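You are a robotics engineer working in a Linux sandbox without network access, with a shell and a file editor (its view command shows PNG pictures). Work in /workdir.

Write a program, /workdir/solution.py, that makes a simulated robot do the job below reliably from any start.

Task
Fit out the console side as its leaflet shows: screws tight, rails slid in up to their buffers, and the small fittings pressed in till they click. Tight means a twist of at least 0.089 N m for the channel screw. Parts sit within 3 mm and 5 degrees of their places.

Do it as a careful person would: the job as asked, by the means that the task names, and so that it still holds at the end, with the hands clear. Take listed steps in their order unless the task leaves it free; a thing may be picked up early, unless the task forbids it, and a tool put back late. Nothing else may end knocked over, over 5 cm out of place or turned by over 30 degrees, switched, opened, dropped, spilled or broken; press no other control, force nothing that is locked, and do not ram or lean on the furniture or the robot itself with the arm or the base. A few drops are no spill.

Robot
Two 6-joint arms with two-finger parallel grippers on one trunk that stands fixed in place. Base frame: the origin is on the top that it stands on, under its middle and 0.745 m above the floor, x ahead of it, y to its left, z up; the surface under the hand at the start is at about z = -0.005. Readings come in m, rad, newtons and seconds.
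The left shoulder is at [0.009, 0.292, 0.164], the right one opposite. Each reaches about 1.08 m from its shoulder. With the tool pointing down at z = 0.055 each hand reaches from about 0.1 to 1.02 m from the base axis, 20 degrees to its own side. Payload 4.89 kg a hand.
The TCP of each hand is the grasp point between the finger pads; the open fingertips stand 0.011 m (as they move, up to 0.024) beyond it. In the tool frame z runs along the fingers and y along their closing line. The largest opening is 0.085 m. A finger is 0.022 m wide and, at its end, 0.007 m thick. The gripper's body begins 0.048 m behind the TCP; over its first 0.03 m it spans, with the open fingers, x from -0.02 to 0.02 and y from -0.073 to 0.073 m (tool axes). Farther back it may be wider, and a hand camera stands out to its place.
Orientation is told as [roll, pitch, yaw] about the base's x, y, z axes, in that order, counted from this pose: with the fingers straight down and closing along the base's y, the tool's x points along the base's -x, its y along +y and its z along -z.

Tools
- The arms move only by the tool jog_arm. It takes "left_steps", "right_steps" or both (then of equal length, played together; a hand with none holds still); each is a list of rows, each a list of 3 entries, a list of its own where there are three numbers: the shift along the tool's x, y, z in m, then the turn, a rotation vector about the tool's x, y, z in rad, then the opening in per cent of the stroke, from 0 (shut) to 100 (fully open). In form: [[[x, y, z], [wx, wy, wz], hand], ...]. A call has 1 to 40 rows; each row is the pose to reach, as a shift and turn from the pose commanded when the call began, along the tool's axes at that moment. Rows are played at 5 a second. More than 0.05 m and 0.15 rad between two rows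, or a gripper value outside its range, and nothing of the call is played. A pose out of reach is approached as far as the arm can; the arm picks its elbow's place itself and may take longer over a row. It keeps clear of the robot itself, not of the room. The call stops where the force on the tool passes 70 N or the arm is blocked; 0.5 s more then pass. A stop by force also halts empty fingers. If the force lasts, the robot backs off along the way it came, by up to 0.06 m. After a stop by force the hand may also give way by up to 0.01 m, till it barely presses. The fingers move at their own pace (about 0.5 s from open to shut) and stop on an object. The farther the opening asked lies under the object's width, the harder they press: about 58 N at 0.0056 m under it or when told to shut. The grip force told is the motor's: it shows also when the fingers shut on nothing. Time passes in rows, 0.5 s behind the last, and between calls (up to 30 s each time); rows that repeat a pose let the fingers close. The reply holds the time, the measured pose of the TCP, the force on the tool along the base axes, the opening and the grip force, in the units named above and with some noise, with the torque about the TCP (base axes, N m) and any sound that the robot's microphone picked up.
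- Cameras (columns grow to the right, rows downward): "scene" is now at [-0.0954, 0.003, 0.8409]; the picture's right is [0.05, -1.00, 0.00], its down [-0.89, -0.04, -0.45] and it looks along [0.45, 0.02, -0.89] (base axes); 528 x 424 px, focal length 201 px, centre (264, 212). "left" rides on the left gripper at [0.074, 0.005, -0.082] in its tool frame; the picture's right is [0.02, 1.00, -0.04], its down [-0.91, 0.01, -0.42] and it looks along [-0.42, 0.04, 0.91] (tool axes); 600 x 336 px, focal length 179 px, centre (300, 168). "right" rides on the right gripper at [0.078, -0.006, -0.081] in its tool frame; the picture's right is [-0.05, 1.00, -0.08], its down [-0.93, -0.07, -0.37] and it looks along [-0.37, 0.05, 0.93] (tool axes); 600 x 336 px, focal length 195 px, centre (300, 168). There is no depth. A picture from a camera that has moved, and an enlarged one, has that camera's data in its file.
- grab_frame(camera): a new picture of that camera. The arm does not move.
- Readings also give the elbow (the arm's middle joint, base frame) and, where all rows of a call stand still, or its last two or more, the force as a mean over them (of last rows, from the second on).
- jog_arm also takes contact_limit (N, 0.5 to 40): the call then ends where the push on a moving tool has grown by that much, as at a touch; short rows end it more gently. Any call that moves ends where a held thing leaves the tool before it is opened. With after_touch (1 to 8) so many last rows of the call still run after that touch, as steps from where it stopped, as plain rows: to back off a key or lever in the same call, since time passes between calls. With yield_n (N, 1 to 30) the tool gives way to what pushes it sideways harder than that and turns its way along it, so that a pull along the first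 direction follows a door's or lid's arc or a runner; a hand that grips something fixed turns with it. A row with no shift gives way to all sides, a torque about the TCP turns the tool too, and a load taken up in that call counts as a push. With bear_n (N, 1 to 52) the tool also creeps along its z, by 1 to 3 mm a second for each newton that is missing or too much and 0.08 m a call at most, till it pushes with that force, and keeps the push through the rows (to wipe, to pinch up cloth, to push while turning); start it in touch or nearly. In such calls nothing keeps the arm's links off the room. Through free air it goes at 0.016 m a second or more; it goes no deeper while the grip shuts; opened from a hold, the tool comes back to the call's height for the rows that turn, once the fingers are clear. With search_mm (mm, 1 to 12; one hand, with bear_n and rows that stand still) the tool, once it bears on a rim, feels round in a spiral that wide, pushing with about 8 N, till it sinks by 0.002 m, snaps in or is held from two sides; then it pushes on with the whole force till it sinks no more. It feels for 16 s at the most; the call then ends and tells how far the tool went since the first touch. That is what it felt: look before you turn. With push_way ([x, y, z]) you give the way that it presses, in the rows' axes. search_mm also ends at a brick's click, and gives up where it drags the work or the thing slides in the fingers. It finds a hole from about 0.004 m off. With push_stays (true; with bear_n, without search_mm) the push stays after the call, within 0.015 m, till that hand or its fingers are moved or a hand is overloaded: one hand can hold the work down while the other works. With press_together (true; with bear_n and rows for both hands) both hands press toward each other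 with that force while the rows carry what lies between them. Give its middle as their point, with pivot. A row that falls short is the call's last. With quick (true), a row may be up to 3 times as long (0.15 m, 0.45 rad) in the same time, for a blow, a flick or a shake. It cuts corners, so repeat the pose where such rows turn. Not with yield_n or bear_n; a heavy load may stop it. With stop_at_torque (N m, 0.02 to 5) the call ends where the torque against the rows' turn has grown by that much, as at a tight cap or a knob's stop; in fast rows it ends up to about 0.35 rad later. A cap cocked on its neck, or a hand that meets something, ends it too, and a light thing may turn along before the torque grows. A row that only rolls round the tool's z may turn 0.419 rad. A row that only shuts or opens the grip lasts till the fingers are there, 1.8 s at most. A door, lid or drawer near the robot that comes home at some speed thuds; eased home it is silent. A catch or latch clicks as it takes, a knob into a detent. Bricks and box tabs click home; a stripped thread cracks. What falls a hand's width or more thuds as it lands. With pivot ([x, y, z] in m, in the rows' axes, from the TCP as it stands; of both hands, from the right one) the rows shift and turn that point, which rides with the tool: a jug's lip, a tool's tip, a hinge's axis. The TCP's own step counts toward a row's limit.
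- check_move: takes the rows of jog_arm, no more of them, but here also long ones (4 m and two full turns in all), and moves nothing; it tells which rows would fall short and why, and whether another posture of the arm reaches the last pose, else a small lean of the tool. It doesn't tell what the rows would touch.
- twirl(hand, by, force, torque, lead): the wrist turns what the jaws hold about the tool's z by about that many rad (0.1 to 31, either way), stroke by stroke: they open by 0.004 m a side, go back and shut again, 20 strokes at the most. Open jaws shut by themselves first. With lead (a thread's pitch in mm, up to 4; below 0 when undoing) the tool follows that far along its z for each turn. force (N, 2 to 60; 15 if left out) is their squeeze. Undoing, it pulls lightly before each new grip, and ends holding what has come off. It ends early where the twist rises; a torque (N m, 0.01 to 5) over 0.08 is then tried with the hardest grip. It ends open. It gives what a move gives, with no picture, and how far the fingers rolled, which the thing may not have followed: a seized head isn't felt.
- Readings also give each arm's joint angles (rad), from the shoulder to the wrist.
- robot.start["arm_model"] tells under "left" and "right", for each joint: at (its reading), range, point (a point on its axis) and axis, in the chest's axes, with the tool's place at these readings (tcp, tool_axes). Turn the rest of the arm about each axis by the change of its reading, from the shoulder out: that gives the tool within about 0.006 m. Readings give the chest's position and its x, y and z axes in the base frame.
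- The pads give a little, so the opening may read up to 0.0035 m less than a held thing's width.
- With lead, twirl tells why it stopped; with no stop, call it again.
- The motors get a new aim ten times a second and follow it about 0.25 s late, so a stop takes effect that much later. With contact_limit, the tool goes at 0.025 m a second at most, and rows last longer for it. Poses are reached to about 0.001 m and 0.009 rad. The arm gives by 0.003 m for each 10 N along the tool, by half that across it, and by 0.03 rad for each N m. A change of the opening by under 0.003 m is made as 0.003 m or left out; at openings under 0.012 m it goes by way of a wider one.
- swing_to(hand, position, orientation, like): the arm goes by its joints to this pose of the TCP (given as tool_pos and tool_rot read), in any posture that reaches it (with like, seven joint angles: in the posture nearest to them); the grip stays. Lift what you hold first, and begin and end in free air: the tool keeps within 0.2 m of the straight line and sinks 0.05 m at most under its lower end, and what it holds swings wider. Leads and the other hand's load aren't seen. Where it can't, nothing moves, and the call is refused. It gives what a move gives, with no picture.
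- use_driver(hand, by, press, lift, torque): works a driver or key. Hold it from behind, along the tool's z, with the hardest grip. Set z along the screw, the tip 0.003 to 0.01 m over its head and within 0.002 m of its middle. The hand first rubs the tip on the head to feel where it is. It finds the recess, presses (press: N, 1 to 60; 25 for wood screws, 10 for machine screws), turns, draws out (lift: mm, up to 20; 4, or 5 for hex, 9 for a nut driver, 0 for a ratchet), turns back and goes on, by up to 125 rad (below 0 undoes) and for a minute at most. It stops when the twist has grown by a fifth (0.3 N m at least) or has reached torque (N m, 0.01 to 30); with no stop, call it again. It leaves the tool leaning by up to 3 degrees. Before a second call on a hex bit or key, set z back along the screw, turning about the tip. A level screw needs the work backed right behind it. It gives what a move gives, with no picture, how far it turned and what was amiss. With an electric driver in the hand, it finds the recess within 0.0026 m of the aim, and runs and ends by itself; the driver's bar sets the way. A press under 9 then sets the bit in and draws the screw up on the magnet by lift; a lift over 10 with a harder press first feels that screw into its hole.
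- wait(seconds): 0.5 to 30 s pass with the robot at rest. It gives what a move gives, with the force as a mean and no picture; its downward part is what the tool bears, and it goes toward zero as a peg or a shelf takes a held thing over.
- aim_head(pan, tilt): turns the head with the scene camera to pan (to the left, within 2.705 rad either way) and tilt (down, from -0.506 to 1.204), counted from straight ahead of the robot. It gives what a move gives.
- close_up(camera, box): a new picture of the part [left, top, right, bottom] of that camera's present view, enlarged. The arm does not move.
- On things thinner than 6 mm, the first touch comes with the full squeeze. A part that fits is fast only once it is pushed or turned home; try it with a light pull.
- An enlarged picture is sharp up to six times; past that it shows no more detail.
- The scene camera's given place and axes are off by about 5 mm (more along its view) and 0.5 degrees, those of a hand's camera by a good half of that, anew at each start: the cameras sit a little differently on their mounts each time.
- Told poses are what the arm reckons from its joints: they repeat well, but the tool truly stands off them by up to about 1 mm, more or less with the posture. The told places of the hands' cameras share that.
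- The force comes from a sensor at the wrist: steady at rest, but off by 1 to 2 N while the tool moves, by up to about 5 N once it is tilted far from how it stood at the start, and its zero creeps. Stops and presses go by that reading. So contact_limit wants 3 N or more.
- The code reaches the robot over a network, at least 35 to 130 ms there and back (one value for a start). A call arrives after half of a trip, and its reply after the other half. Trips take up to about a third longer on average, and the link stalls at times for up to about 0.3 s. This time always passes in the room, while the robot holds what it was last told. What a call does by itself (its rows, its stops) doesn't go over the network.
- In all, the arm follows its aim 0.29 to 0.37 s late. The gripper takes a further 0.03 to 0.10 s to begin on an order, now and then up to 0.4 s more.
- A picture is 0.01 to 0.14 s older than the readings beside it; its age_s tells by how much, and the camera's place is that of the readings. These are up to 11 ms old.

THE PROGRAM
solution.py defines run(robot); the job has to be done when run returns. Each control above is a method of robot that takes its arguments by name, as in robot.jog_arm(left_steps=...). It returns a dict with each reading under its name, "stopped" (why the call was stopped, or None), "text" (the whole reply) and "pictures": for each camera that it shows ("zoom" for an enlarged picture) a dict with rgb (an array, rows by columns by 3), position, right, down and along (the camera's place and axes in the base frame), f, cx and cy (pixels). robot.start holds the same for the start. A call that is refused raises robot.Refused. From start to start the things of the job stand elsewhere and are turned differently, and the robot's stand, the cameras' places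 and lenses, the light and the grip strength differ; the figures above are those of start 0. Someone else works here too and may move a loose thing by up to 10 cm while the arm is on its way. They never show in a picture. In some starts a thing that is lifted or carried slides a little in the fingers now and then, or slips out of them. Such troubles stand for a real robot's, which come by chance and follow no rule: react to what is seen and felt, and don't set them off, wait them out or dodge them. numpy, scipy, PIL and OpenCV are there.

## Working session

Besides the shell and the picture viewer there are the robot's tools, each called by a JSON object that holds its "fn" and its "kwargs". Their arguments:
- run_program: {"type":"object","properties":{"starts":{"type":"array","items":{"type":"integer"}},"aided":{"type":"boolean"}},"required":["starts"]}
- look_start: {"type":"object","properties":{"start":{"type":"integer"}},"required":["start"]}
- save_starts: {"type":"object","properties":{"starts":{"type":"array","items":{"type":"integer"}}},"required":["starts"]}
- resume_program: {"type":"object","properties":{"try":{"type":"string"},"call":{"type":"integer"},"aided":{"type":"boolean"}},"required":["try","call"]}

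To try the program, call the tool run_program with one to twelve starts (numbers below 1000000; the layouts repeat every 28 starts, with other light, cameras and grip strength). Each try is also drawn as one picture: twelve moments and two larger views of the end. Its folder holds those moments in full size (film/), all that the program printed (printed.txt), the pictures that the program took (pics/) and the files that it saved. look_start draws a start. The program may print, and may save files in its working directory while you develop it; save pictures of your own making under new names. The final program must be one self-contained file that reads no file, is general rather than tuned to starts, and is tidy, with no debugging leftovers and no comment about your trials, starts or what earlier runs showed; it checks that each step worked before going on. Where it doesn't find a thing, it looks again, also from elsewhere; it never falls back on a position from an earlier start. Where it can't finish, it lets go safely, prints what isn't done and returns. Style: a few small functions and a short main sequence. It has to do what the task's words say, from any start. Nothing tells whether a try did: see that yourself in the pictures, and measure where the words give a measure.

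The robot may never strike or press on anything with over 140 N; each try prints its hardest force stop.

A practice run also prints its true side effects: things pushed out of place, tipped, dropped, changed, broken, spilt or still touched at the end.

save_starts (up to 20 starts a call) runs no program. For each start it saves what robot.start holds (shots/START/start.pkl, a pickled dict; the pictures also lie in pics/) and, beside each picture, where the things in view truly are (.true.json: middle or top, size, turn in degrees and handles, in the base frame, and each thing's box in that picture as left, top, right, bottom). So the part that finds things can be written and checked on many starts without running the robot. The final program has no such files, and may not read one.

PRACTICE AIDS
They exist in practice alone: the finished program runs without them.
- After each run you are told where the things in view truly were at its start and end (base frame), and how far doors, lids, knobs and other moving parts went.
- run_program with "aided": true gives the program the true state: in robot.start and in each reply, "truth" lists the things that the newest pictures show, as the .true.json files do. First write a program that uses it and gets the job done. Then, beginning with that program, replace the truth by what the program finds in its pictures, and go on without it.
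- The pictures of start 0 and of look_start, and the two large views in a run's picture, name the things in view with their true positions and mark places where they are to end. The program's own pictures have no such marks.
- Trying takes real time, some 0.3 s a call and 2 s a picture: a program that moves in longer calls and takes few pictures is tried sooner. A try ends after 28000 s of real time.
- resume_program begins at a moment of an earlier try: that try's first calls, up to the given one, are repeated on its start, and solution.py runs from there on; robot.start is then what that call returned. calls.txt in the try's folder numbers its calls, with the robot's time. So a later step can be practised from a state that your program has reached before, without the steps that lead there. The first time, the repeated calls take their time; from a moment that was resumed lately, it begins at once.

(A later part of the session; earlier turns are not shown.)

```bash
cd /workdir && cat src/g_fetch.py src/h_fit.py src/i_driver.py src/j_main.py
```

```text
# ---------------------------------------------------------------- looking for things and fetching them

PLAIN, FAINT = 0.5, 0.38  # the clearness from which a thing counts as seen, from near and from afar
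RACK = ((-560, -300, -500), (-170, 300, RACK_TOP))
OVER_RACK = [((-335, -60), (-335, 90)), ((-380, 10), (-290, -120)), ((-290, 150), (-250, 0))]  # pairs of standpoints
OVER_TRAY = [((350, -60), (210, -60)), ((250, -130), (300, 10)), ((170, -90), (310, -110))]


def overlap(kind, pose, other):
    """Whether a thing at this pose would stand in the other one."""
    for inner, outer, (low, high) in ((pose @ shift(*kind.middle), other.pose, other.kind.bounds),
                                      (other.pose @ shift(*other.kind.middle), pose, kind.bounds)):
        local = apply(inv(outer), inner[:3, 3])
        if np.all((local > low - (6, 6, 15)) & (local < high + (6, 6, 15))):
            return True
    return False


def survey(room, hand, ground, standpoints, kinds):
    """Looks at a ground from two standpoints in the panel's frame, and notes the things that were missing."""
    long, views = kinds[0].long, []
    low, high = np.transpose(ground)[:2], ground[1][2]
    for standpoint in standpoints:
        below = room.panel @ shift(*standpoint, high)
        area = apply(below, box(420, 420, 0)) if long else apply(room.panel, box(*low, (high, high + 20)))
        if not room.face(hand, below[:3, 3], 330 if long else 240):
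            return
        views.append(room.look(hand, area))
    for kind in kinds:
        rest, count = shift(z=-kind.sunk), len(SEATS[kind])
        found = [result for pair in (views, views[::-1])
                 for result in find(kind, pair[:1] if long else pair, room.panel, ground, rest, 3 * count + 4)]
        for pose, clear in sorted(found, key=lambda result: -result[1]):
            known = (any(overlap(kind, pose, other) for other in room.things)
                     or any(other.kind is kind and gap(other.pose, pose)[0] < 6 for other in room.dismissed))
            if clear > FAINT and not known and sum(thing.kind is kind for thing in room.things) < count:
                room.things.append(Thing(kind, pose))


def search(room, hand, kind):
    """Looks from one place after another till a loose thing of the kind is known."""
    ground, pairs = (RACK, OVER_RACK) if kind.long else (Room.FIXTURES["tray"], OVER_TRAY)
    for _ in range(2):
        for standpoints in pairs:
            if room.loose(kind):
                return
            survey(room, hand, ground, standpoints, [kind])
        room.dismissed.clear()
    if not room.loose(kind):
        raise Trouble(f"no {kind.name} is to be seen")


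def spot(room, hand, thing):
    """Looks at a thing from near and corrects its pose. Tells whether it is there."""
    kind, guesses = thing.kind, [thing.pose]
    view = room.look(hand, apply(thing.pose, kind.corners))
    frame = shift(*apply(thing.pose, kind.middle)) @ turn(z=heading(thing.pose))
    spread = np.array((50, 8, 0, 0, 0, 5) if kind.long else (8, 8, 0, 0, 0, 0 if kind.turns == ROUND else 20))
    if 180 not in kind.turns:
        guesses.append(thing.pose @ turn(z=180))
    pose, clear = clearest(refit(kind, [view], guess, frame, np.minimum(spread, 3), spread) for guess in guesses)
    if kind.long:
        pose, clear = refit(kind, [view], pose, pose @ shift(*kind.middle), (1, 1, 0, 0, 0, 1), (4, 4, 6, 15, 4, 1))
    if clear > PLAIN:
        thing.pose = pose
    return clear > PLAIN


def hold_at(x, tips, width, lean=0.0, side=0.0):
    """The tool's pose in a thing's frame, with the fingertips at x and at the level `tips`."""
    return (shift(x, 0, tips + 6 * abs(np.sin(np.radians(lean)))) @ turn(y=lean) @ turn(z=side)
            @ shift(z=tip_reach(width)) @ DOWN)


def way_in(kind, seat):
    """The first and the last pose of a thing as the fingers put it in."""
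    return [seat @ shift(x, 0, 0.5) for x in (-240, -120)] if kind is RAIL else [seat @ shift(z=30), seat]


def plan_grasp(room, hand, kind, seat):
    """Chooses a loose thing, the tool's pose in its frame, and the way round that it goes into the seat."""
    options = []
    for rank, thing in enumerate(sorted(room.loose(kind), key=lambda thing: gap(thing.pose, hand.aim)[0])):
        for spin, (choice, x), rise, lean, side in itertools.product(
                kind.turns, enumerate(kind.spots), (0, 3), kind.leans, (0,) if 180 in kind.turns else (0, 180)):
            yaw = heading(thing.pose @ turn(z=spin + side + 40 + 40 * hand.side))
            cost = abs(lean) + 6 * choice + 8 * rise + abs(yaw) / 12 + 3 * rank
            options.append((cost, thing, spin, (x, kind.tips + rise, kind.width, lean, side)))
    for _, thing, spin, how in sorted(options, key=lambda option: option[0]):
        pose, hold = thing.pose @ turn(z=spin), hold_at(*how)
        taking = [pose @ hold @ shift(z=-70), pose @ hold, shift(z=70) @ pose @ hold]
        if any(room.spare(hand, tool, kind.width + 10, thing) < 0 for tool in taking):
            continue
        seats = [seat @ turn(z=a) for a in kind.turns]
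        spares = [min(3, *(room.spare(hand, p @ hold, kind.width + 6, thing) for p in way_in(kind, s))) for s in seats]
        turns = [gap(s, pose)[1] + 0.1 * abs(heading(s @ turn(z=70 * hand.side))) for s in seats]
        best = np.argmin([np.inf if spare < 0 else angle - 40 * spare for spare, angle in zip(spares, turns)])
        if spares[best] < 0:
            continue
        putting = [p @ hold for p in way_in(kind, seats[best])]
        over = shift(*room.panel[:3, 3] + (0, 0, kind.tips + 130))
        hub_out, hub_in = (over @ shift(*-tool[:3, 3]) @ tool for tool in (taking[0], putting[0]))
        if hand.reaches(shift(z=70) @ hand.aim, hub_out, *taking, hub_out, hub_in, *putting):
            thing.pose = pose
            return thing, hold, seats[best]
    return None


def take(room, hand, thing, hold):
    """Closes in on a thing, watching that it stays, and grips it. Tells whether the hand has it."""
    kind = thing.kind
    over = kind.bounds[1][2] - kind.tips
    hand.opening = kind.width + 10
    room.travel(hand, thing.pose @ hold @ shift(z=-over - 45), level=kind.tips + 70)
    for back, tolerance in ((over + 5, 5.0), (0, 2.0)):
        before = thing.pose
        if not spot(room, hand, thing):
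            room.dismiss(thing)
            return False
        distance, angle = gap(before @ hold, thing.pose @ hold)
        if distance > tolerance or angle > 2 * tolerance:
            return False
        if back:
            hand.move(thing.pose @ hold @ shift(z=-back), rows=3)
    if hand.jog(thing.pose @ hold, contact_limit=10, step=4) and gap(thing.pose @ hold, hand.pose)[0] > 2.5:
        return False
    hand.grip(kind.width + 4)
    hand.grip(0)
    if abs(hand.width + 0.5 - kind.width) > 2:
        hand.grip(max(hand.width, kind.width) + 10)
        room.dismiss(thing)
        return False
    held = inv(hold)
    held[[0, 2], 3] = apply(inv(hand.pose), thing.pose[:3, 3])[[0, 2]]
    hand.load = Thing(kind, held)
    room.dismiss(thing)
    return True


def fetch(room, hand, kind, seat):
    """Takes a thing for the seat. Gives the pose that it had, and the one that it is to get."""
    for _ in range(12):
        search(room, hand, kind)
        thing, hold, goal = plan_grasp(room, hand, kind, seat) or (None, None, None)
        if not thing:
            for thing in room.loose(kind):
                room.dismiss(thing)
        elif take(room, hand, thing, hold):
            hand.lift(kind.entry + 10, step=5)
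            return thing.pose, goal
        else:
            hand.move(hand.aim @ shift(z=-30))
    raise Trouble(f"the {kind.name} cannot be gripped")


def check_load(hand):
    """Looks how the thing sits in the fingers, where it may have slid."""
    kind = hand.load.kind
    if abs(hand.width + 0.5 - kind.width) > 2:
        raise Trouble(f"the {kind.name} has slipped")
    view = hand.look(apply(hand.load_pose, kind.corners), 15)
    grip = apply(inv(hand.load.pose), (0, 0, tip_reach(kind.width) - 4))
    spreads = (((0, 0.6, 0.5, 0, 3, 0.6), (12, 0.6, 5, 0, 8, 0.6)) if kind.long
               else ((0, 0.3, 0.4, 0, 0, 0), (0, 0.3, 5, 0, 0, 0)))
    pose, clear = refit(kind, [view], hand.load_pose, hand.load_pose @ shift(*grip), *spreads)
    if clear > PLAIN and (kind.long or gap(hand.load_pose, pose)[0] > 2.2):
        hand.load.pose = inv(hand.pose) @ pose


# ---------------------------------------------------------------- fitting the parts

def bring(room, hand, pose):
    """Carries the load to a pose in free air, checking just above it how it sits in the fingers."""
    room.travel(hand, shift(z=25 if hand.load.kind.long else 10) @ hand.with_load_at(pose), step=25)
    check_load(hand)
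    if hand.jog(hand.with_load_at(pose), contact_limit=10, step=4):
        raise Trouble(f"the {hand.load.kind.name} meets something on its way")


def release(hand):
    hand.grip(hand.width + 7)
    hand.load = None


def height_over(hand, seat, x=0.0):
    return apply(inv(seat) @ hand.load_pose, (x, 0, 0))[2]


def inspect(room, hand, kind, seat):
    """Backs off from a part just put in, and notes where it is."""
    hand.move(hand.aim @ shift(z=-15), shift(z=30) @ hand.aim @ shift(z=-15), rows=3)
    spread = (12, 4, 0, 0, 0, 2) if kind is RAIL else (4, 4, 5, 0, 2, 3) if kind.long else (0, 0.6, 10, 0, 0, 0)
    for yaws in (None, (-45, 0, -90), (45, -135, 90)):
        if yaws:
            room.face(hand, seat[:3, 3], 200, (30, 20, 40), yaws)
        view = room.look(hand, apply(seat, kind.corners), 15)
        frame = seat if kind.long else shift(*seat[:3, 3]) @ turn(z=heading(hand.pose))
        pose, clear = refit(kind, [view], seat, frame, np.multiply(spread, 0.15), spread)
        if clear > PLAIN:
            room.things.append(Thing(kind, pose))
            return room.things[-1]
    raise Trouble(f"the {kind.name} is not in its place")


def lay_channel(room, hand, seat):
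    """Sets the front peg in its hole, then swings the rear one into its own."""
    peg = shift(PEG_X[1] - SEATS[CHANNEL][0][0, 3])
    bring(room, hand, seat @ peg @ shift(z=CHANNEL.entry + 2) @ turn(y=1) @ inv(peg))
    hand.jog(shift(z=-CHANNEL.entry - 2) @ hand.aim, contact_limit=5, step=1.5)
    if height_over(hand, seat, peg[0, 3]) > CHANNEL.entry - 2:
        hand.feel_for_hole(4)
    for yaw in (0, 1, -1, 0):
        hand.jog(hand.with_load_at(seat @ peg @ turn(0, -0.3, yaw) @ inv(peg)))
    release(hand)
    channel = inspect(room, hand, CHANNEL, seat)
    miss = abs(apply(inv(seat) @ channel.pose, CHANNEL.corners) - CHANNEL.corners).max(0)
    if np.any(miss > (2.5, 2, 3)):
        raise Trouble("the channel's pegs are not in their holes")
    channel.pose = seat
    return channel


def start_in_hole(room, hand, seat):
    """Lowers the load till it has entered its seat, feeling for the hole if need be."""
    kind = hand.load.kind
    for reach in (3, 5, 7):
        bring(room, hand, seat @ shift(z=kind.entry + 4))
        hand.clicked = False
        hand.jog(hand.with_load_at(seat @ shift(z=-3)), contact_limit=5, step=1.5)
        if hand.clicked or height_over(hand, seat) < kind.entry - 5:
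            return
        if hand.feel_for_hole(reach) or hand.clicked or height_over(hand, seat) < kind.entry - 3:
            return
        hand.lift(kind.entry + 5, step=5)
    raise Trouble(f"the {kind.name} does not go into its hole")


def set_screw(room, hand, seat):
    start_in_hole(room, hand, seat)
    release(hand)
    screw = inspect(room, hand, SCREW, seat)
    if gap(screw.pose, seat)[0] > 3:
        raise Trouble("the screw does not stand in its hole")
    screw.pose = seat
    return screw


def fingertips_at(room, hand, path):
    """Poses of the shut hand, as upright as may be, with its tips at the points of the path."""
    for lean, toward, yaw in itertools.product((0, 12, 24, 36), (0, 90, 180), (0, 180)):
        slant = turn(z=toward) @ turn(y=lean) @ turn(z=yaw - toward) @ shift(z=tip_reach(0)) @ DOWN
        tools = [pose @ shift(z=lean / 5) @ slant for pose in path]
        if all(room.spare(hand, tool, 0) > 0 for tool in tools) and hand.reaches(shift(z=40) @ tools[0], *tools):
            return tools
    raise Trouble("the fingertips do not get there")


def press_home(room, hand, kind, seat):
    """Presses on a fitting with the fingertips, rubbing round a little if it sticks."""
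    top = seat @ (shift(4, 0, 9.3) if kind is CATCH else shift(z=kind.bounds[1][2]))
    above, home = fingertips_at(room, hand, [top @ shift(z=kind.entry + 4), top])
    hand.opening = 0
    hand.move(shift(z=25) @ above, rows=4)
    hand.move(above)
    if hand.jog(shift(z=-2) @ home, contact_limit=6, step=2):
        hand.press(10, 20, 30, 40, 52)
        for radius in (1.2, 2.0):
            if not hand.clicked:
                circle = [shift(radius * np.cos(a), radius * np.sin(a)) @ hand.aim for a in range(13)]
                hand.bear(50, *circle, hand.aim, rows=3)


def press_in(room, hand, seat):
    """Starts a fitting in its seat and presses it in till it clicks."""
    kind = hand.load.kind
    start_in_hole(room, hand, seat)
    hand.press(10, 20)
    release(hand)
    hand.move(hand.aim @ shift(z=-10), shift(z=25) @ hand.aim @ shift(z=-10))
    if not hand.clicked:
        press_home(room, hand, kind, seat)
        hand.lift(25)
    if not hand.clicked:
        inspect(room, hand, kind, seat)
        raise Trouble(f"the {kind.name} does not click in")
    room.things.append(Thing(kind, seat))
    return room.things[-1]


def push_rail(room, hand, seat, behind):
    """Pushes a rail that is at most so far behind its seat up to the buffer."""
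    tail = seat @ shift(RAIL.bounds[0][0] - 11, 0, 2)
    hand.grip(0)
    first, last = fingertips_at(room, hand, [tail @ shift(-behind - 15), tail])
    hand.move(shift(z=35) @ first)
    hand.move(first, step=10)
    hand.jog(seat @ shift(10) @ inv(seat) @ last, contact_limit=10, step=5)
    hand.move(seat @ shift(-12) @ inv(seat) @ hand.aim)
    return inspect(room, hand, RAIL, seat)


def slide_rail(room, hand, seat):
    """Threads a rail into its channel's open end, and pushes it on by its tail."""
    mouth, inside = way_in(RAIL, seat)
    for _ in range(3):
        bring(room, hand, mouth)
        if not hand.jog(hand.with_load_at(inside), contact_limit=10, step=5):
            break
        hand.move(hand.with_load_at(mouth), step=10)
    else:
        raise Trouble("the rail jams in the channel")
    release(hand)
    hand.lift(35)
    rail = push_rail(room, hand, seat, gap(seat, inside)[0])
    if gap(seat, rail.pose)[0] > 2.5:
        raise Trouble("the rail does not reach its buffer")
    return rail


def put_down(room, hand, home):
    """Takes what the hand may still hold back to where it lay, and clears the hand."""
    hand.settle()
    hand.aim = hand.pose
    if hand.load and hand.width > 3:
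        room.travel(hand, hand.with_load_at(shift(z=hand.load.kind.entry + 15) @ home), step=25)
        hand.jog(hand.with_load_at(home), contact_limit=6, step=3)
        room.things.append(Thing(hand.load.kind, home))
        release(hand)
    hand.load = None
    hand.move(hand.aim @ shift(z=-50))


METHODS = {CHANNEL: lay_channel, SCREW: set_screw, RAIL: slide_rail}


def fit_part(room, hand, kind, seat):
    """Fetches a part and fits it in the seat, with fresh attempts where something goes wrong."""
    home = None
    for attempts_left in reversed(range(4)):
        try:
            home, goal = fetch(room, hand, kind, seat)
            part = METHODS.get(kind, press_in)(room, hand, goal)
            part.fitted = True
            return part
        except Trouble:
            put_down(room, hand, home)
            if not attempts_left:
                raise


# ---------------------------------------------------------------- the driver

def check_bit(room, hand, watcher):
    """Has the other hand's camera see how the driver sits in the fingers: first its body, then its bit."""
    for kind, near, far in ((DRIVER, (0.5, 0, 1, 0, 0.5, 0), (3, 0, 8, 0, 6, 0)),
                            (BIT, (0, 0, 0, 0, 0.5, 0), (0, 0, 0, 0, 2, 0))):
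        view = room.look(watcher, apply(hand.load_pose, kind.corners), 12)
        view.screens += finger_solids(hand.pose, hand.width)
        pose, clear = refit(kind, [view], hand.load_pose, hand.pose, near, far)
        if clear > FAINT:
            hand.load.pose = inv(hand.pose) @ pose


def drive_screw(room, hand, watcher, seat):
    """Runs a screw down till the driver's clutch clicks with the head on the channel's floor."""
    axis, head = shift(*seat[:3, 3]) @ turn(z=-15), SCREW.bounds[1][2]
    for _ in range(3):
        room.travel(hand, hand.with_load_at(axis @ shift(z=40)), level=DRIVER.tips + 70, step=25)
        check_bit(room, hand, watcher)
        hand.move(hand.with_load_at(axis @ shift(z=30)), hand.with_load_at(axis @ shift(z=head + 4)), step=5)
        hand.reply = hand.robot.use_driver(hand=hand.name, by=100, press=20, lift=4)
        hand.aim, tight = hand.pose, "twist" in str(hand.reply["stopped"])
        depth = height_over(hand, axis)
        hand.lift(25)
        if tight and 1.5 < depth < 6.5:
            return
    raise Trouble("a screw does not get tight")


def tighten_screws(room, hand, watcher):
    watcher.opening = STROKE
    room.face(watcher, apply(room.panel, (SCREW_X[0], 0, 40)), 280, (60, 50, 40), (-110, -130, -90, -70))
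    hand.move(OFF_PARK)
    home, _ = fetch(room, hand, DRIVER, hand.panel @ shift(z=20))
    try:
        for seat in SEATS[SCREW]:
            drive_screw(room, hand, watcher, hand.panel @ seat)
    finally:
        room.travel(hand, hand.with_load_at(home @ shift(z=DRIVER.entry + 25)), level=DRIVER.tips + 70, step=25)
        hand.jog(hand.with_load_at(home), contact_limit=6, step=5)
        if height_over(hand, home) > DRIVER.entry - 2:
            hand.feel_for_hole(6)
        if height_over(hand, home) > 4:
            hand.jog(shift(z=2 - height_over(hand, home)) @ hand.aim, step=3, yield_n=2)
        release(hand)
        hand.lift(70)
        room.things.append(Thing(DRIVER, home, margin=5))
        hand.move(OFF_PARK, PARK)


# ---------------------------------------------------------------- the job

PARK, OFF_PARK = shift(360, -170, 660) @ DOWN, shift(490, -250, 540) @ DOWN  # of the right hand
LEFT_PARK = shift(400, 350, 560) @ DOWN


def survey_bench(room, robot, rough, white):
    """Notes the tall things from the head camera, which has the panel at the pose `rough`."""
    wide = View(robot.grab_frame(camera="scene")["pictures"]["scene"])

    def look(x):
        area = wide.box_round(apply(rough, box(x, (50, 330), (-PANEL_TOP, 200))), 4)
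        correction = inv(wide.told) @ room.panel @ inv(rough) @ wide.told
        return View(robot.close_up(camera="scene", box=area)["pictures"]["zoom"], correction, white)

    view = look((-430, 220))
    feet = [room.panel @ shift(x, y, -PANEL_TOP) for x in (-200, -100, 0) for y in (160, 230)]
    leaflet = clearest(fit(LEAFLET, [view], foot @ turn(x=-28), foot, (60, 40, 0, 0, 0, 8)) for foot in feet)
    view = look((120, 520))
    driver = clearest(find(DRIVER, [view], room.panel, Room.FIXTURES["bench"], shift(z=6), 4))
    if min(leaflet[1], driver[1]) < FAINT:
        raise Trouble("the leaflet or the driver is not to be seen")
    stand = clearest(fit(STAND, [view], driver[0] @ turn(z=a), driver[0], (4, 4, 0, 0, 0, 20)) for a in ROUND)
    room.things += [Thing(kind, pose, margin=8) for kind, (pose, _) in ((LEAFLET, leaflet), (STAND, stand), (DRIVER, stand))]


def get_bearings(robot, left, right):
    """Finds the panel, sets both hands' cameras true on it, and notes what lies about."""
    rough, white = find_panel(robot)
    left.white = right.white = white
    left.move(at_height(left.aim, 360), at_height(LEFT_PARK, 400), LEFT_PARK)
    right.move(at_height(OFF_PARK, 330), shift(*rough[:2, 3] + (80, 0), 330) @ DOWN)
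    calibrate(right, rough)
    right.move(at_height(right.aim, 330), OFF_PARK, PARK)
    room = Room(right.panel)
    survey_bench(room, robot, rough, white)
    left.move(shift(380, 150, 330) @ DOWN)
    calibrate(left, right.panel)
    room.panel = left.panel
    survey(room, left, Room.FIXTURES["tray"], OVER_TRAY[0], [BUFFER, CATCH, CLIP, SCREW, DOWEL])
    survey(room, left, RACK, OVER_RACK[0], [RAIL, CHANNEL])
    return room


def fit_all(room, hand, kind):
    seats = [hand.panel @ seat for seat in SEATS[kind]]
    if kind is CATCH:
        rails = [thing.pose for thing in room.things if thing.kind is RAIL]
        seats = [rail @ inv(SEATS[RAIL][0]) @ SEATS[CATCH][0] for rail in rails]
    for seat in seats:
        fit_part(room, hand, kind, seat)


def run(robot):
    left, right = Hand(robot, "left"), Hand(robot, "right")
    to_do = list(SEATS)
    try:
        room = get_bearings(robot, left, right)
        while to_do:
            fit_all(room, left, to_do[0])
            if to_do[0] is SCREW:
                tighten_screws(room, right, left)
            to_do.pop(0)
        print("The console side is fitted out.")
    except (Trouble, robot.Refused) as trouble:
        print(f"Stopped: {trouble}. Not done: the fitting of each " + ", ".join(kind.name for kind in to_do) + ".")
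    left.opening = STROKE
    left.jog(shift(z=100) @ left.aim)
```

```bash
cd /workdir && cat build.sh dev/log.py dev/common.py dev/sub.py dev/state.py dev/lg.sh; ls dev runs | head -120
```

```text
#!/bin/bash
# build.sh [dev main]
cd /workdir; cat src/*.py > solution.py
if [ -n "$1" ]; then cat dev/common.py "$@" >> solution.py; fi
python3 -m py_compile solution.py
# ---- logging wrappers (development only)
import sys as _sys, traceback as _tb
TN={CHANNEL:('runner channel',3.75),RAIL:('runner rail',13),SCREW:('channel screw',8),BUFFER:('runner buffer',10.5),CATCH:('release catch',5),CLIP:('panel clip',5),DOWEL:('fluted dowel',15),DRIVER:('electric cross screwdriver',153),BIT:('electric cross screwdriver',153)}
_L=[]; _D=[]; _S={}
import time as _time; _t0=_time.time()
def log(*a): _L.append('#%d '%_S['r'].n+' '.join(str(x) for x in a))
def note(*a): log('!!',*a); print('#%d'%_S['r'].n,*a)
def _r(v,n=1): return '['+' '.join('%.*f'%(n,x) for x in v)+']'
def _truth(kind,P):
    T=[(shift(*1000*np.array(t['centre']))@turn(z=t['yaw']-90*(kind is CLIP)),t['tilt']) for t in _S['r'].now if kind in TN and t['name']==TN[kind][0]]
    if not T: return ''
    Q,t=min(T,key=lambda t:gap(t[0],P)[0]); e=to_six(inv(P@shift(z=TN[kind][1]))@Q)
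    return 'true'+_r(e[[0,1,2,5]] if kind.turns!=ROUND else e[:3])+'t%d'%t
_refit=refit
def refit(kind,views,guess,frame,*spread):
    P,q=_refit(kind,views,guess,frame,*spread); who=_sys._getframe(1).f_code.co_name.replace('<genexpr>','spot')
    log(' ',who,kind.name,'%.2f'%q,_r(to_six(inv(guess)@P)),_truth(kind,P))
    _D.append(dict(tag=who,n=_S['r'].n,kind=kind.name,v=[dict(pack(v),rgb=cv2.imencode('.png',np.clip(v.rgb,0,255).astype(np.uint8))[1],screens=v.screens) for v in views],guess=guess,frame=frame,spread=spread,P=P,q=q,T=_S['r'].now,L=_S['left'].pose,R=_S['right'].pose))
    return P,q
_find=find
def find(kind,views,panel,grounds,rest,count):
    F=_find(kind,views,panel,grounds,rest,count); log(' find',kind.name,*['%.2f'%q+_r(apply(inv(panel),P[:3,3])[:2],0) for P,q in sorted(F,key=lambda r:-r[1])[:9] if q>.3])
    _D.append(dict(tag='find',n=_S['r'].n,kind=kind.name,v=[dict(pack(view),rgb=cv2.imencode('.png',np.clip(view.rgb,0,255).astype(np.uint8))[1],screens=view.screens) for view in views],PN=panel,grounds=grounds,rest=rest,count=count,F=F,T=_S['r'].now))
    return F
_hi=Hand.__init__
def _hinit(s,robot,name): _hi(s,robot,name); _S[name]=s
Hand.__init__=_hinit
def _ljog(s,*poses,**kw):
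    r=_jog(s,*poses,**kw); x=extra(s.reply).replace('the force on the tool changed by as much as was asked; the commanded pose now lies on the row\'s line, as far along as the tool got','touch')
    o={k:v for k,v in kw.items() if k in('bear_n','search_mm','contact_limit')}
    if x or o: log('   jog',s.name[0],_r(apply(inv(s.panel if s.panel is not None else np.eye(4)),(s.load_pose if s.load else s.pose)[:3,3])),'F',_r(s.read('contact_force'),0),'w%.1f'%s.width,*['%s=%s'%(k[:4],v) for k,v in o.items()],x[:260])
    if r and 'as much as' not in r and 'search_mm' not in kw or 'leant' in x or 'thud' in x: note('STOP',x[:120])
    return r
Hand.jog=_ljog
_ti=Trouble.__init__
def _tinit(s,*a): _ti(s,*a); note('TROUBLE',str(a[0])[:100])
Trouble.__init__=_tinit
def _wrap(name,f):
    g=globals()[name]
    def w(*a,**k):
        r=g(*a,**k); f(r,*a,**k); return r
    globals()[name]=w
_wrap('plan_grasp',lambda r,room,hand,kind,*a:note('no plan',kind.name) if not r else log('PLAN',kind.name,'at',_r(six(inv(room.panel)@r[0].pose),0),'hold',_r(six(r[1]@DOWN),0),'seat',_r(six(inv(room.panel)@r[2])[[0,1,5]],0)))
_wrap('take',lambda r,room,hand,thing,hold:r or note('not taken',thing.kind.name,'w%.1f'%hand.width,thing in room.things))
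_wrap('calibrate',lambda r,hand,panel:(log('cal',hand.name,_r(six(hand.panel)),_r(to_six(inv(panel)@hand.panel)),hand.white),_D.append(dict(tag='cal',hand=hand.name,PN=hand.panel,c=hand.correction,m=hand.mount,white=hand.white))))
_wrap('survey_bench',lambda r,room,*a:log('bench',*[t.kind.name+_r(six(t.pose)[[0,1,5]],0) for t in room.things]))
_wrap('height_over',lambda r,*a:log('   height %.1f'%r))
_run=run
def run(robot):
    robot=_S['r']=Spy(robot); ud=robot._r.use_driver
    def use_driver(**k):
        robot.n+=1; r=ud(**k); log('   driver',extra(r)[:300],r['right_ft_torque']); return r
    robot.use_driver=use_driver
    try: (globals().get('trial') or _run)(robot)
    except Exception: note(_tb.format_exc()[-500:])
    finally:
        open('log.txt','w').write('\n'.join(_L)+'\n'); _pk.dump(_D,open('D.pkl','wb')); print('calls',robot.n,'cpu %.0f real %.0f'%(_time.process_time(),_time.time()-_t0))
def _snap(room):
    _S['room']=room
    _D.append(dict(tag='snap',n=_S['r'].n,kind='',things=[(t.kind.name,t.pose.round(4).tolist(),t.fitted,t.margin) for t in room.things],load={h:_S[h].load and (_S[h].load.kind.name,_S[h].load.pose.round(5).tolist()) for h in('left','right')}))
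_fp=fit_part
def fit_part(room,hand,kind,seat): _snap(room); log('PART',kind.name); return _fp(room,hand,kind,seat)
_ts=tighten_screws
def tighten_screws(room,*a): _snap(room); log('PART driver'); return _ts(room,*a)
def restore(robot):
    K={k.name:k for k in list(SEATS)+[DRIVER,STAND,LEAFLET]}; H=[]
    for n in('left','right'):
        r=robot.wait(seconds=.5); r['pictures']=robot.grab_frame(camera=n)['pictures']; robot.start=r; h=Hand(robot,n); H.append(h)
        h.opening=min(85,h.width) if h.read('finger_force')<5 else 0
        h.panel,h.correction,h.mount,h.white=[np.array(x) for x in STATE[n]]
    room=Room(H[0].panel)
    def ortho(p): p=np.array(p); p[:3,:3]=Rotation.from_matrix(p[:3,:3]).as_matrix(); return p
    room.things=[Thing(K[k],ortho(p),f,m) for k,p,f,m in STATE['things']]
    return room,*H
def keep(tag,*vs,**k): _D.append(dict(tag=tag,n=_S['r'].n,kind='',v=[dict(pack(v),rgb=cv2.imencode('.png',np.clip(v.rgb,0,255).astype(np.uint8))[1],screens=v.screens) for v in vs],T=_S['r'].now,**k))
# ---- dev helpers
import pickle as _pk
from PIL import Image as _Im
np.set_printoptions(precision=2,suppress=True,linewidth=200)
TRUTH={}
def things(r):
    t=r.get('truth')
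    return [] if t is None else (t['things'] if isinstance(t,dict) else t)
def extra(r):
    return ' | '.join(l for l in r['text'].split('\n') if not l.startswith(('time:','left_','right_','chest','head pan','left joints','right joints','stops so far')))
def six(p): return np.r_[p[:3,3],Rotation.from_matrix(p[:3,:3]).as_euler('xyz',degrees=True)]
def savepic(name,v): _Im.fromarray(v.rgb.astype(np.uint8)).save(name+'.png')
def pack(v): return dict(rgb=v.rgb.astype(np.uint8),f=v.f,centre=v.centre,size=v.size,told=v.told,pose=v.pose)
class Spy:
    def __init__(s,robot): s._r=robot; s.start=robot.start; s.Refused=robot.Refused; s.T=list(things(robot.start)); s.n=0; s.now=[]
    def __getattr__(s,k):
        f=getattr(s._r,k)
        def g(**kw):
            s.n+=1
            r=f(**kw)
            if r.get('pictures'):
                s.now=things(r)
                for x in s.now:
                    s.T=[y for y in s.T if not (y['name']==x['name'] and norm(np.array(y['centre'])-x['centre'])<.006)]+[x]
            return r
        return g
    def where(s,name):
        return [shift(*1000*np.array(x['centre']))@turn(z=x['yaw']) for x in sorted(s.T,key=lambda x:x['centre'][0] if 'runner' in name and 'buf' not in name else -x['centre'][1]) if x['name']==name]
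VERBOSE=[0]
_jog=Hand.jog
def _vjog(s,*poses,**kw):
    r=_jog(s,*poses,**kw)
    e=to_six(inv(poses[-1])@s.pose); x=extra(s.reply)
    if VERBOSE[0]>1 or (VERBOSE[0] and (x or norm(e[:3])>1.3 or norm(e[3:])>.8 or len(kw)>1)):
        print(' #%d'%s.robot.n,s.name[0],six(s.pose)[[0,1,2,5]].round(1),'e',e.round(1),'F',s.read('contact_force'),'w',round(s.width,1),{k:v for k,v in kw.items() if k!='step'} or '',x.replace('the force on the tool changed by as much as was asked; the commanded pose now lies on the row\'s line, as far along as the tool got','touch')[:330])
    return r
Hand.jog=_vjog
def start0(robot):
    robot=Spy(robot); L,R=Hand.__new__(Hand),Hand.__new__(Hand)
    for h,n in((L,'left'),(R,'right')):
        r=robot.wait(seconds=.5); r['pictures']=robot.grab_frame(camera=n)['pictures']; robot.start=r; h.__init__(robot,n)
        h.opening=h.width if h.read('finger_force')<5 else 0; h.opening=min(h.opening,85)
    L.correction=from_six([-0.2,.55,.6,-.04,-.18,-.16]); R.correction=from_six([-1.48,.9,-3,.13,.15,-.3])
    return robot,L,R,shift(321.5,49.45,36.4)@turn(z=-91.24)
def grasp_at(x,tip,width,lean=0,side=0):
    return shift(x,0,tip+6*abs(np.sin(np.radians(lean))))@turn(y=lean)@turn(z=side)@shift(z=tip_reach(width))@DOWN
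def sub(f,*pairs):
    f='/workdir/'+f; s=open(f).read()
    for a,b in pairs:
        assert a in s,(f,a)
        s=s.replace(a,b)
    open(f,'w').write(s)
def subdef(f,name,new):
    "replace a top-level def/class by new text"
    import re
    f='/workdir/'+f; s=open(f).read()
    m=re.search(r'^(def|class) '+name+r'\b.*?(?=\n\n\n|\n*\Z)',s,re.S|re.M); assert m,name
    s=s[:m.start()]+new.strip('\n')+s[m.end():] if new.strip() else s[:m.start()]+s[m.end():].lstrip('\n')
    open(f,'w').write(s)
# state.py run n -> /tmp/state.py
import pickle,sys,numpy as np
D=pickle.load(open(f'/workdir/runs/{sys.argv[1]}/D.pkl','rb')); S={d['hand']:[np.asarray(d[k]).tolist() for k in('PN','c','m','white')] for d in D if d['tag']=='cal'}
s=[d for d in D if d['tag']=='snap' and d['n']<=int(sys.argv[2])]; S['things']=s[-1]['things'] if s else []
open('/tmp/state.py','w').write('STATE='+repr(S)+'\n')
#!/bin/bash
# lg.sh run from to [grep -v pattern]
awk -v a=$2 -v b=$3 '{n=substr($1,2)+0} n>=a&&n<=b' /workdir/runs/$1/log.txt | grep -v -E "cont=10 $|${4:-zzzz}" | sed -e 's/stopped in row [0-9]* (left hand): //; s/-\?\b0\.0\b/0/g; s/the left tool went since the first touch/went/; s/; the commanded pose.*//; s/   */ /' | cut -c1-${W:-190}
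dev:
ba0.py
base0.py
bench.py
common.py
lg.sh
log.py
m1.py
m2.py
m3.py
m4.py
m5.py
m6.py
m_parts.py
m_reach.py
off.py
slides.py
state.py
sub.py
t1.py
t2.py
t3.py

runs:
002_start0
003_start0
004_start0
004_start28
005_start0
006_start0
007_start0
008_start0
009_start0
010_start0
011_start0
012_start0
013_start0
014_start0
015_start0
016_start0
017_start0
018_start0
019_start0
020_start0
021_start0
022_start1
022_start12
023_start1
023_start12
023_start4
024_start1
024_start12
024_start4
025_start1
025_start10
026_start10
027_start1
027_start10
028_start1
029_start0
029_start10
029_start2
029_start3
029_start5
029_start6
030_start6
031_start6
032_start6
033_start1
033_start10
033_start11
033_start13
033_start2
033_start4
033_start5
033_start7
033_start8
033_start9
034_start5
035_start5
036_start5
037_start5
038_start5
```

```bash
cd /workdir && cat dev/t3.py; cat runs/038_start5/printed.txt | cut -c1-300; cat runs/037_start5/printed.txt | cut -c1-300; tail -3 runs/038_start5/calls.txt | cut -c1-200; grep -n "PART" runs/034_start5/log.txt | tr '\n' ' '; cat dev/off.py
```

```text
def trial(robot):
    L,R=Hand(robot,'left'),Hand(robot,'right')
    L.move(at_height(L.aim,360),at_height(LEFT_PARK,400),LEFT_PARK); R.move(at_height(OFF_PARK,330),OFF_PARK,PARK)
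    L.opening=18; L.move(shift(380,150,330)@DOWN,shift(340,-100,200)@DOWN)
    def chk(*w): return robot.check_move(left_steps=[L.row(p) for p in w])['text'].replace('left hand would fall short: ','')[:70]
    def st(tag,goal): print(tag,_r(L.pose[:3,3]-goal[:3,3]),'w%.1f'%L.width,L.read('contact_force'),extra(L.reply)[:200])
    hub=lambda t:shift(340,-100,160)@shift(*-t[:3,3])@t
    tool=shift(155.5,-351.6,.2)@turn(z=30)@hold_at(0,18,8,35,0); L.move(hub(tool),tool@shift(z=-60)); L.jog(tool,step=5); L.grip(0); L.lift(25,5); L.move(shift(70,20)@L.aim); L.grip(18)
    P=shift(149.9,-391.3,0.2)@turn(z=18)
    for o in (60,72,85):
        L.grip(o); print(o,[''.join('+' if 'every' in chk(hub(t),t@shift(z=-70),t) else '.' for t in [P@turn(z=a)@hold_at(x,tips,8,lean,0) for a in (-12,-6,0,6,12)]) for x,tips,lean in((0,18,38),(0,18,45),(0,18,55),(4,18,38),(4,18,45),(4,21,45))])
    tool=P@hold_at(1,18,8,45,0)
    L.move(hub(tool),tool@shift(z=-70)); L.jog(tool,step=5,contact_limit=8); st('at',tool)
    L.grip(12); st('12',tool); L.grip(0); st('shut',tool)
    print(chk(shift(z=22)@tool),chk(shift(z=70)@tool),chk(shift(1.5,.5,14)@tool,shift(30,10,30)@tool),sep='\n')
    L.jog(shift(z=22)@tool,step=5,contact_limit=10); st('lift',shift(z=22)@tool)
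    L.look(apply(P,DOWEL.corners),30); print(_truth(DOWEL,P))
    print(chk(shift(z=70)@tool),chk(shift(30,10,40)@tool))
60 ['.....', '.....', '.....', '.....', '.....', '.....']
72 ['.....', '.....', '..+..', '..+..', '..++.', '..++.']
85 ['..+..', '..++.', '.+++.', '.+++.', '.++++', '.++++']
at [0.5 0.4 0.0] w84.9 [-0.4  0.1  1.3] 
12 [0.4 0.4 0.0] w12.4 [-0.2 -0.2  1.2] 
shut [0.4 0.4 0.0] w8.1 [-0.2  0.   1.6] 
row 1 (row 1: the arm would meet the robot's body; short by 0.022 m an
row 1 (row 1: the arm would meet the robot's body; short by 0.07 m and
row 1 (row 1: the arm would meet the robot's body; short by 0.013 m an
lift [0.4 0.6 -20.9] w8.1 [-0.4  0.   1.3] left hand out of reach, approached as far as the arm can: row 1 (row 1: the arm would meet the robot's body; short by 0.004 m and 0.0 rad)
true[0.2 0.3 0.8]t1
row 1 (row 1: the arm would meet the robot's body; short by 0.048 m an every row is in reach
calls 113 cpu 1 real 35
row opening 18 row 3 (row 3: the arm would meet the robot's body; short by 0.013 m and 0.0 rad; no clear 
row opening 40 row 3 (row 3: the arm would meet the robot's body; short by 0.013 m and 0.0 rad; no clear 
row opening 54 row 3 (row 3: the arm would meet the robot's body; short by 0.013 m and 0.0 rad; no clear 
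real opening 30 row 3 (row 3: the arm would meet the robot's body; short by 0.015 m and 0.0 rad; no clear 
real opening 40 row 3 (row 3: the arm would meet the robot's body; short by 0.013 m and 0.0 rad; no clear 
real opening 50 row 3 (row 3: the arm would meet the robot's body; short by 0.012 m and 0.0 rad; no clear 
at [7.0 2.8 7.7] w49.9 [-0.2  0.1  1.1] left hand out of reach, approached as far as the arm can: row 13 (row 13: the arm would meet the robot's body; short by 0.006 m and 0.0 rad)
12 [7.1 2.8 7.7] w12.1 [-0.3  0.   1.3] 
shut [7.1 2.8 7.7] w0.0 [-0.7  0.2  1.5] 
every row is in reach
every row is in reach
every row is in reach
lift [7.0 3.0 8.3] w0.0 [-0.6  0.2  0.8] 
true[0.2 0.3 -0.2]t0
calls 21 cpu 0 real 17
111 50.9 s close_up
112 50.9 s check_move
113 51.1 s check_move
19:#69 PART channel 33:#91 PART channel 47:#127 PART screw 58:#146 PART screw 69:#165 PART screw 80:#184 PART screw 91:#205 PART driver 115:#252 PART buffer 131:#282 PART buffer 147:#312 PART rail 161:#337 PART rail 175:#362 PART catch 188:#383 PART catch 202:#404 PART clip 218:#434 PART clip 229:#454 PART dowel 245:#484 PART dowel 262:#515 PART dowel 279:#546 PART dowel 295:#577 PART dowel 311:#645 PART dowel import glob,json,pickle,sys,time
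_src=''.join(open(f).read() for f in sorted(glob.glob('/workdir/src/*.py')))
open('/tmp/all_src.py','w').write(_src)
exec(compile(_src,'/tmp/all_src.py','exec'))
from PIL import Image
np.set_printoptions(precision=2,suppress=True,linewidth=200)
def six(p): return np.r_[p[:3,3],Rotation.from_matrix(p[:3,:3]).as_euler('xyz',degrees=True)]
def loadpic(f,corr=np.eye(4)):
    p=json.load(open(f[:-4]+'.json'));p['rgb']=np.array(Image.open(f).convert('RGB'));return View(p,corr)
def unpack(d):
    v=View.__new__(View);v.__dict__.update(d);v.rgb=v.rgb.astype(np.float32);return v
def ortho(v,P,xr,yr,s,gamma=1,grid=10):
    xs=np.arange(xr[0],xr[1],1/s);ys=np.arange(yr[1],yr[0],-1/s)
    X,Y=np.meshgrid(xs,ys);px=v.project(apply(P,np.dstack([X,Y,0*X]))).astype(np.float32)
    im=cv2.remap(v.rgb,px,None,cv2.INTER_CUBIC);im=(255*(np.clip(im,0,255)/255)**gamma).astype(np.uint8)
    if grid:
        for x in range(int(np.ceil(xr[0]/grid))*grid,int(xr[1]),grid):
            c=int(round((x-xr[0])*s));im[::4,min(c,im.shape[1]-1)]=(0,255,0);cv2.putText(im,str(x),(c+1,10),0,.33,(255,255,0))
        for y in range(int(np.ceil(yr[0]/grid))*grid,int(yr[1]),grid):
            r=min(int(round((yr[1]-y)*s)),im.shape[0]-1);im[r,::4]=(0,255,0);cv2.putText(im,str(y),(1,r-1),0,.33,(255,255,0))
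    return im
def tile(ims,cols,out='/tmp/m.png'):
    h=max(i.shape[0] for i in ims);w=max(i.shape[1] for i in ims);M=np.zeros((h*((len(ims)+cols-1)//cols),w*cols,3),np.uint8)
    for k,i in enumerate(ims): M[k//cols*h:k//cols*h+i.shape[0],k%cols*w:k%cols*w+i.shape[1]]=i if i.ndim==3 else i[...,None]
    Image.fromarray(M).save(out)
def load(run): return pickle.load(open(f'/workdir/runs/{run}/D.pkl','rb'))
def small(im,s): return cv2.resize(np.asarray(im).astype(np.uint8),None,fx=s,fy=s,interpolation=cv2.INTER_AREA)
K={k.name:k for k in (CHANNEL,RAIL,SCREW,BUFFER,CATCH,CLIP,DOWEL,DRIVER)}
TN={CHANNEL:('runner channel',3.75),RAIL:('runner rail',13),SCREW:('channel screw',8),BUFFER:('runner buffer',10.5),CATCH:('release catch',5),CLIP:('panel clip',5),DOWEL:('fluted dowel',15),DRIVER:('electric cross screwdriver',153)}
def truth(kind,src): return [(shift(*1000*np.array(t['centre']))@turn(z=t['yaw']-90*(kind is CLIP))@shift(z=-TN[kind][1]),t['tilt']) for t in src if t['name']==TN[kind][0]]
def whiteof(D):
    PN=[d for d in D if d['tag']=='cal'][0]['PN']; v=unpack([d for d in D if d['tag']=='done'][0]['v']); wh=np.median(v.sample(v.rgb,v.project(apply(PN,[(x,0,0) for x in range(-30,60,10)]))),0); return wh/wh.mean()
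def viewof(d,wh=1,hand='L',PN=None):
    v=unpack(d['v']); v.rgb=(v.rgb/wh).astype(np.float32)
    if 'screens' not in d['v']:
        v.screens=[] if 'scene' in d['tag'] else finger_solids(d[hand],d['w'] if hand=='L' else 70)
        if PN is not None: v.screens.append(planes_of(box((195,435),(-140,40),(-42,TRAY_TOP)))@inv(PN))
    return v
def draw(v,items,s=1,crop=None):
    im=np.clip(v.rgb,0,255).astype(np.uint8); im=cv2.resize(im,None,fx=s,fy=s,interpolation=cv2.INTER_CUBIC if s>1 else cv2.INTER_AREA)
    for kind,P,*txt in items:
        t=Trace(kind,P,v,.3)
        px=(v.project(apply(P,t.points))+.5)*s
        for p,i in zip(px,t.inside): im[int(p[1]),int(p[0])]=(0,255,0) if i else (255,255,0)
        if txt and len(px): cv2.putText(im,txt[0],tuple(px.mean(0).astype(int)+(8,0)),0,.4,(0,255,255))
    if crop and len(px):
        c=np.clip(px.mean(0).astype(int),(crop[0]//2,crop[1]//2),(im.shape[1]-crop[0]//2,im.shape[0]-crop[1]//2)); im=im[c[1]-crop[1]//2:c[1]+crop[1]//2,c[0]-crop[0]//2:c[0]+crop[0]//2]
    return im
K.update({k.name:k for k in (BIT,STAND,LEAFLET)})
def V(d,i=0):
    x=dict(d['v'][i]); x['rgb']=cv2.imdecode(x['rgb'],1); return unpack(x)
def at(D,n,kind=None): return [d for d in D if d.get('n')==n and kind in(None,d['kind'])][-1]
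```

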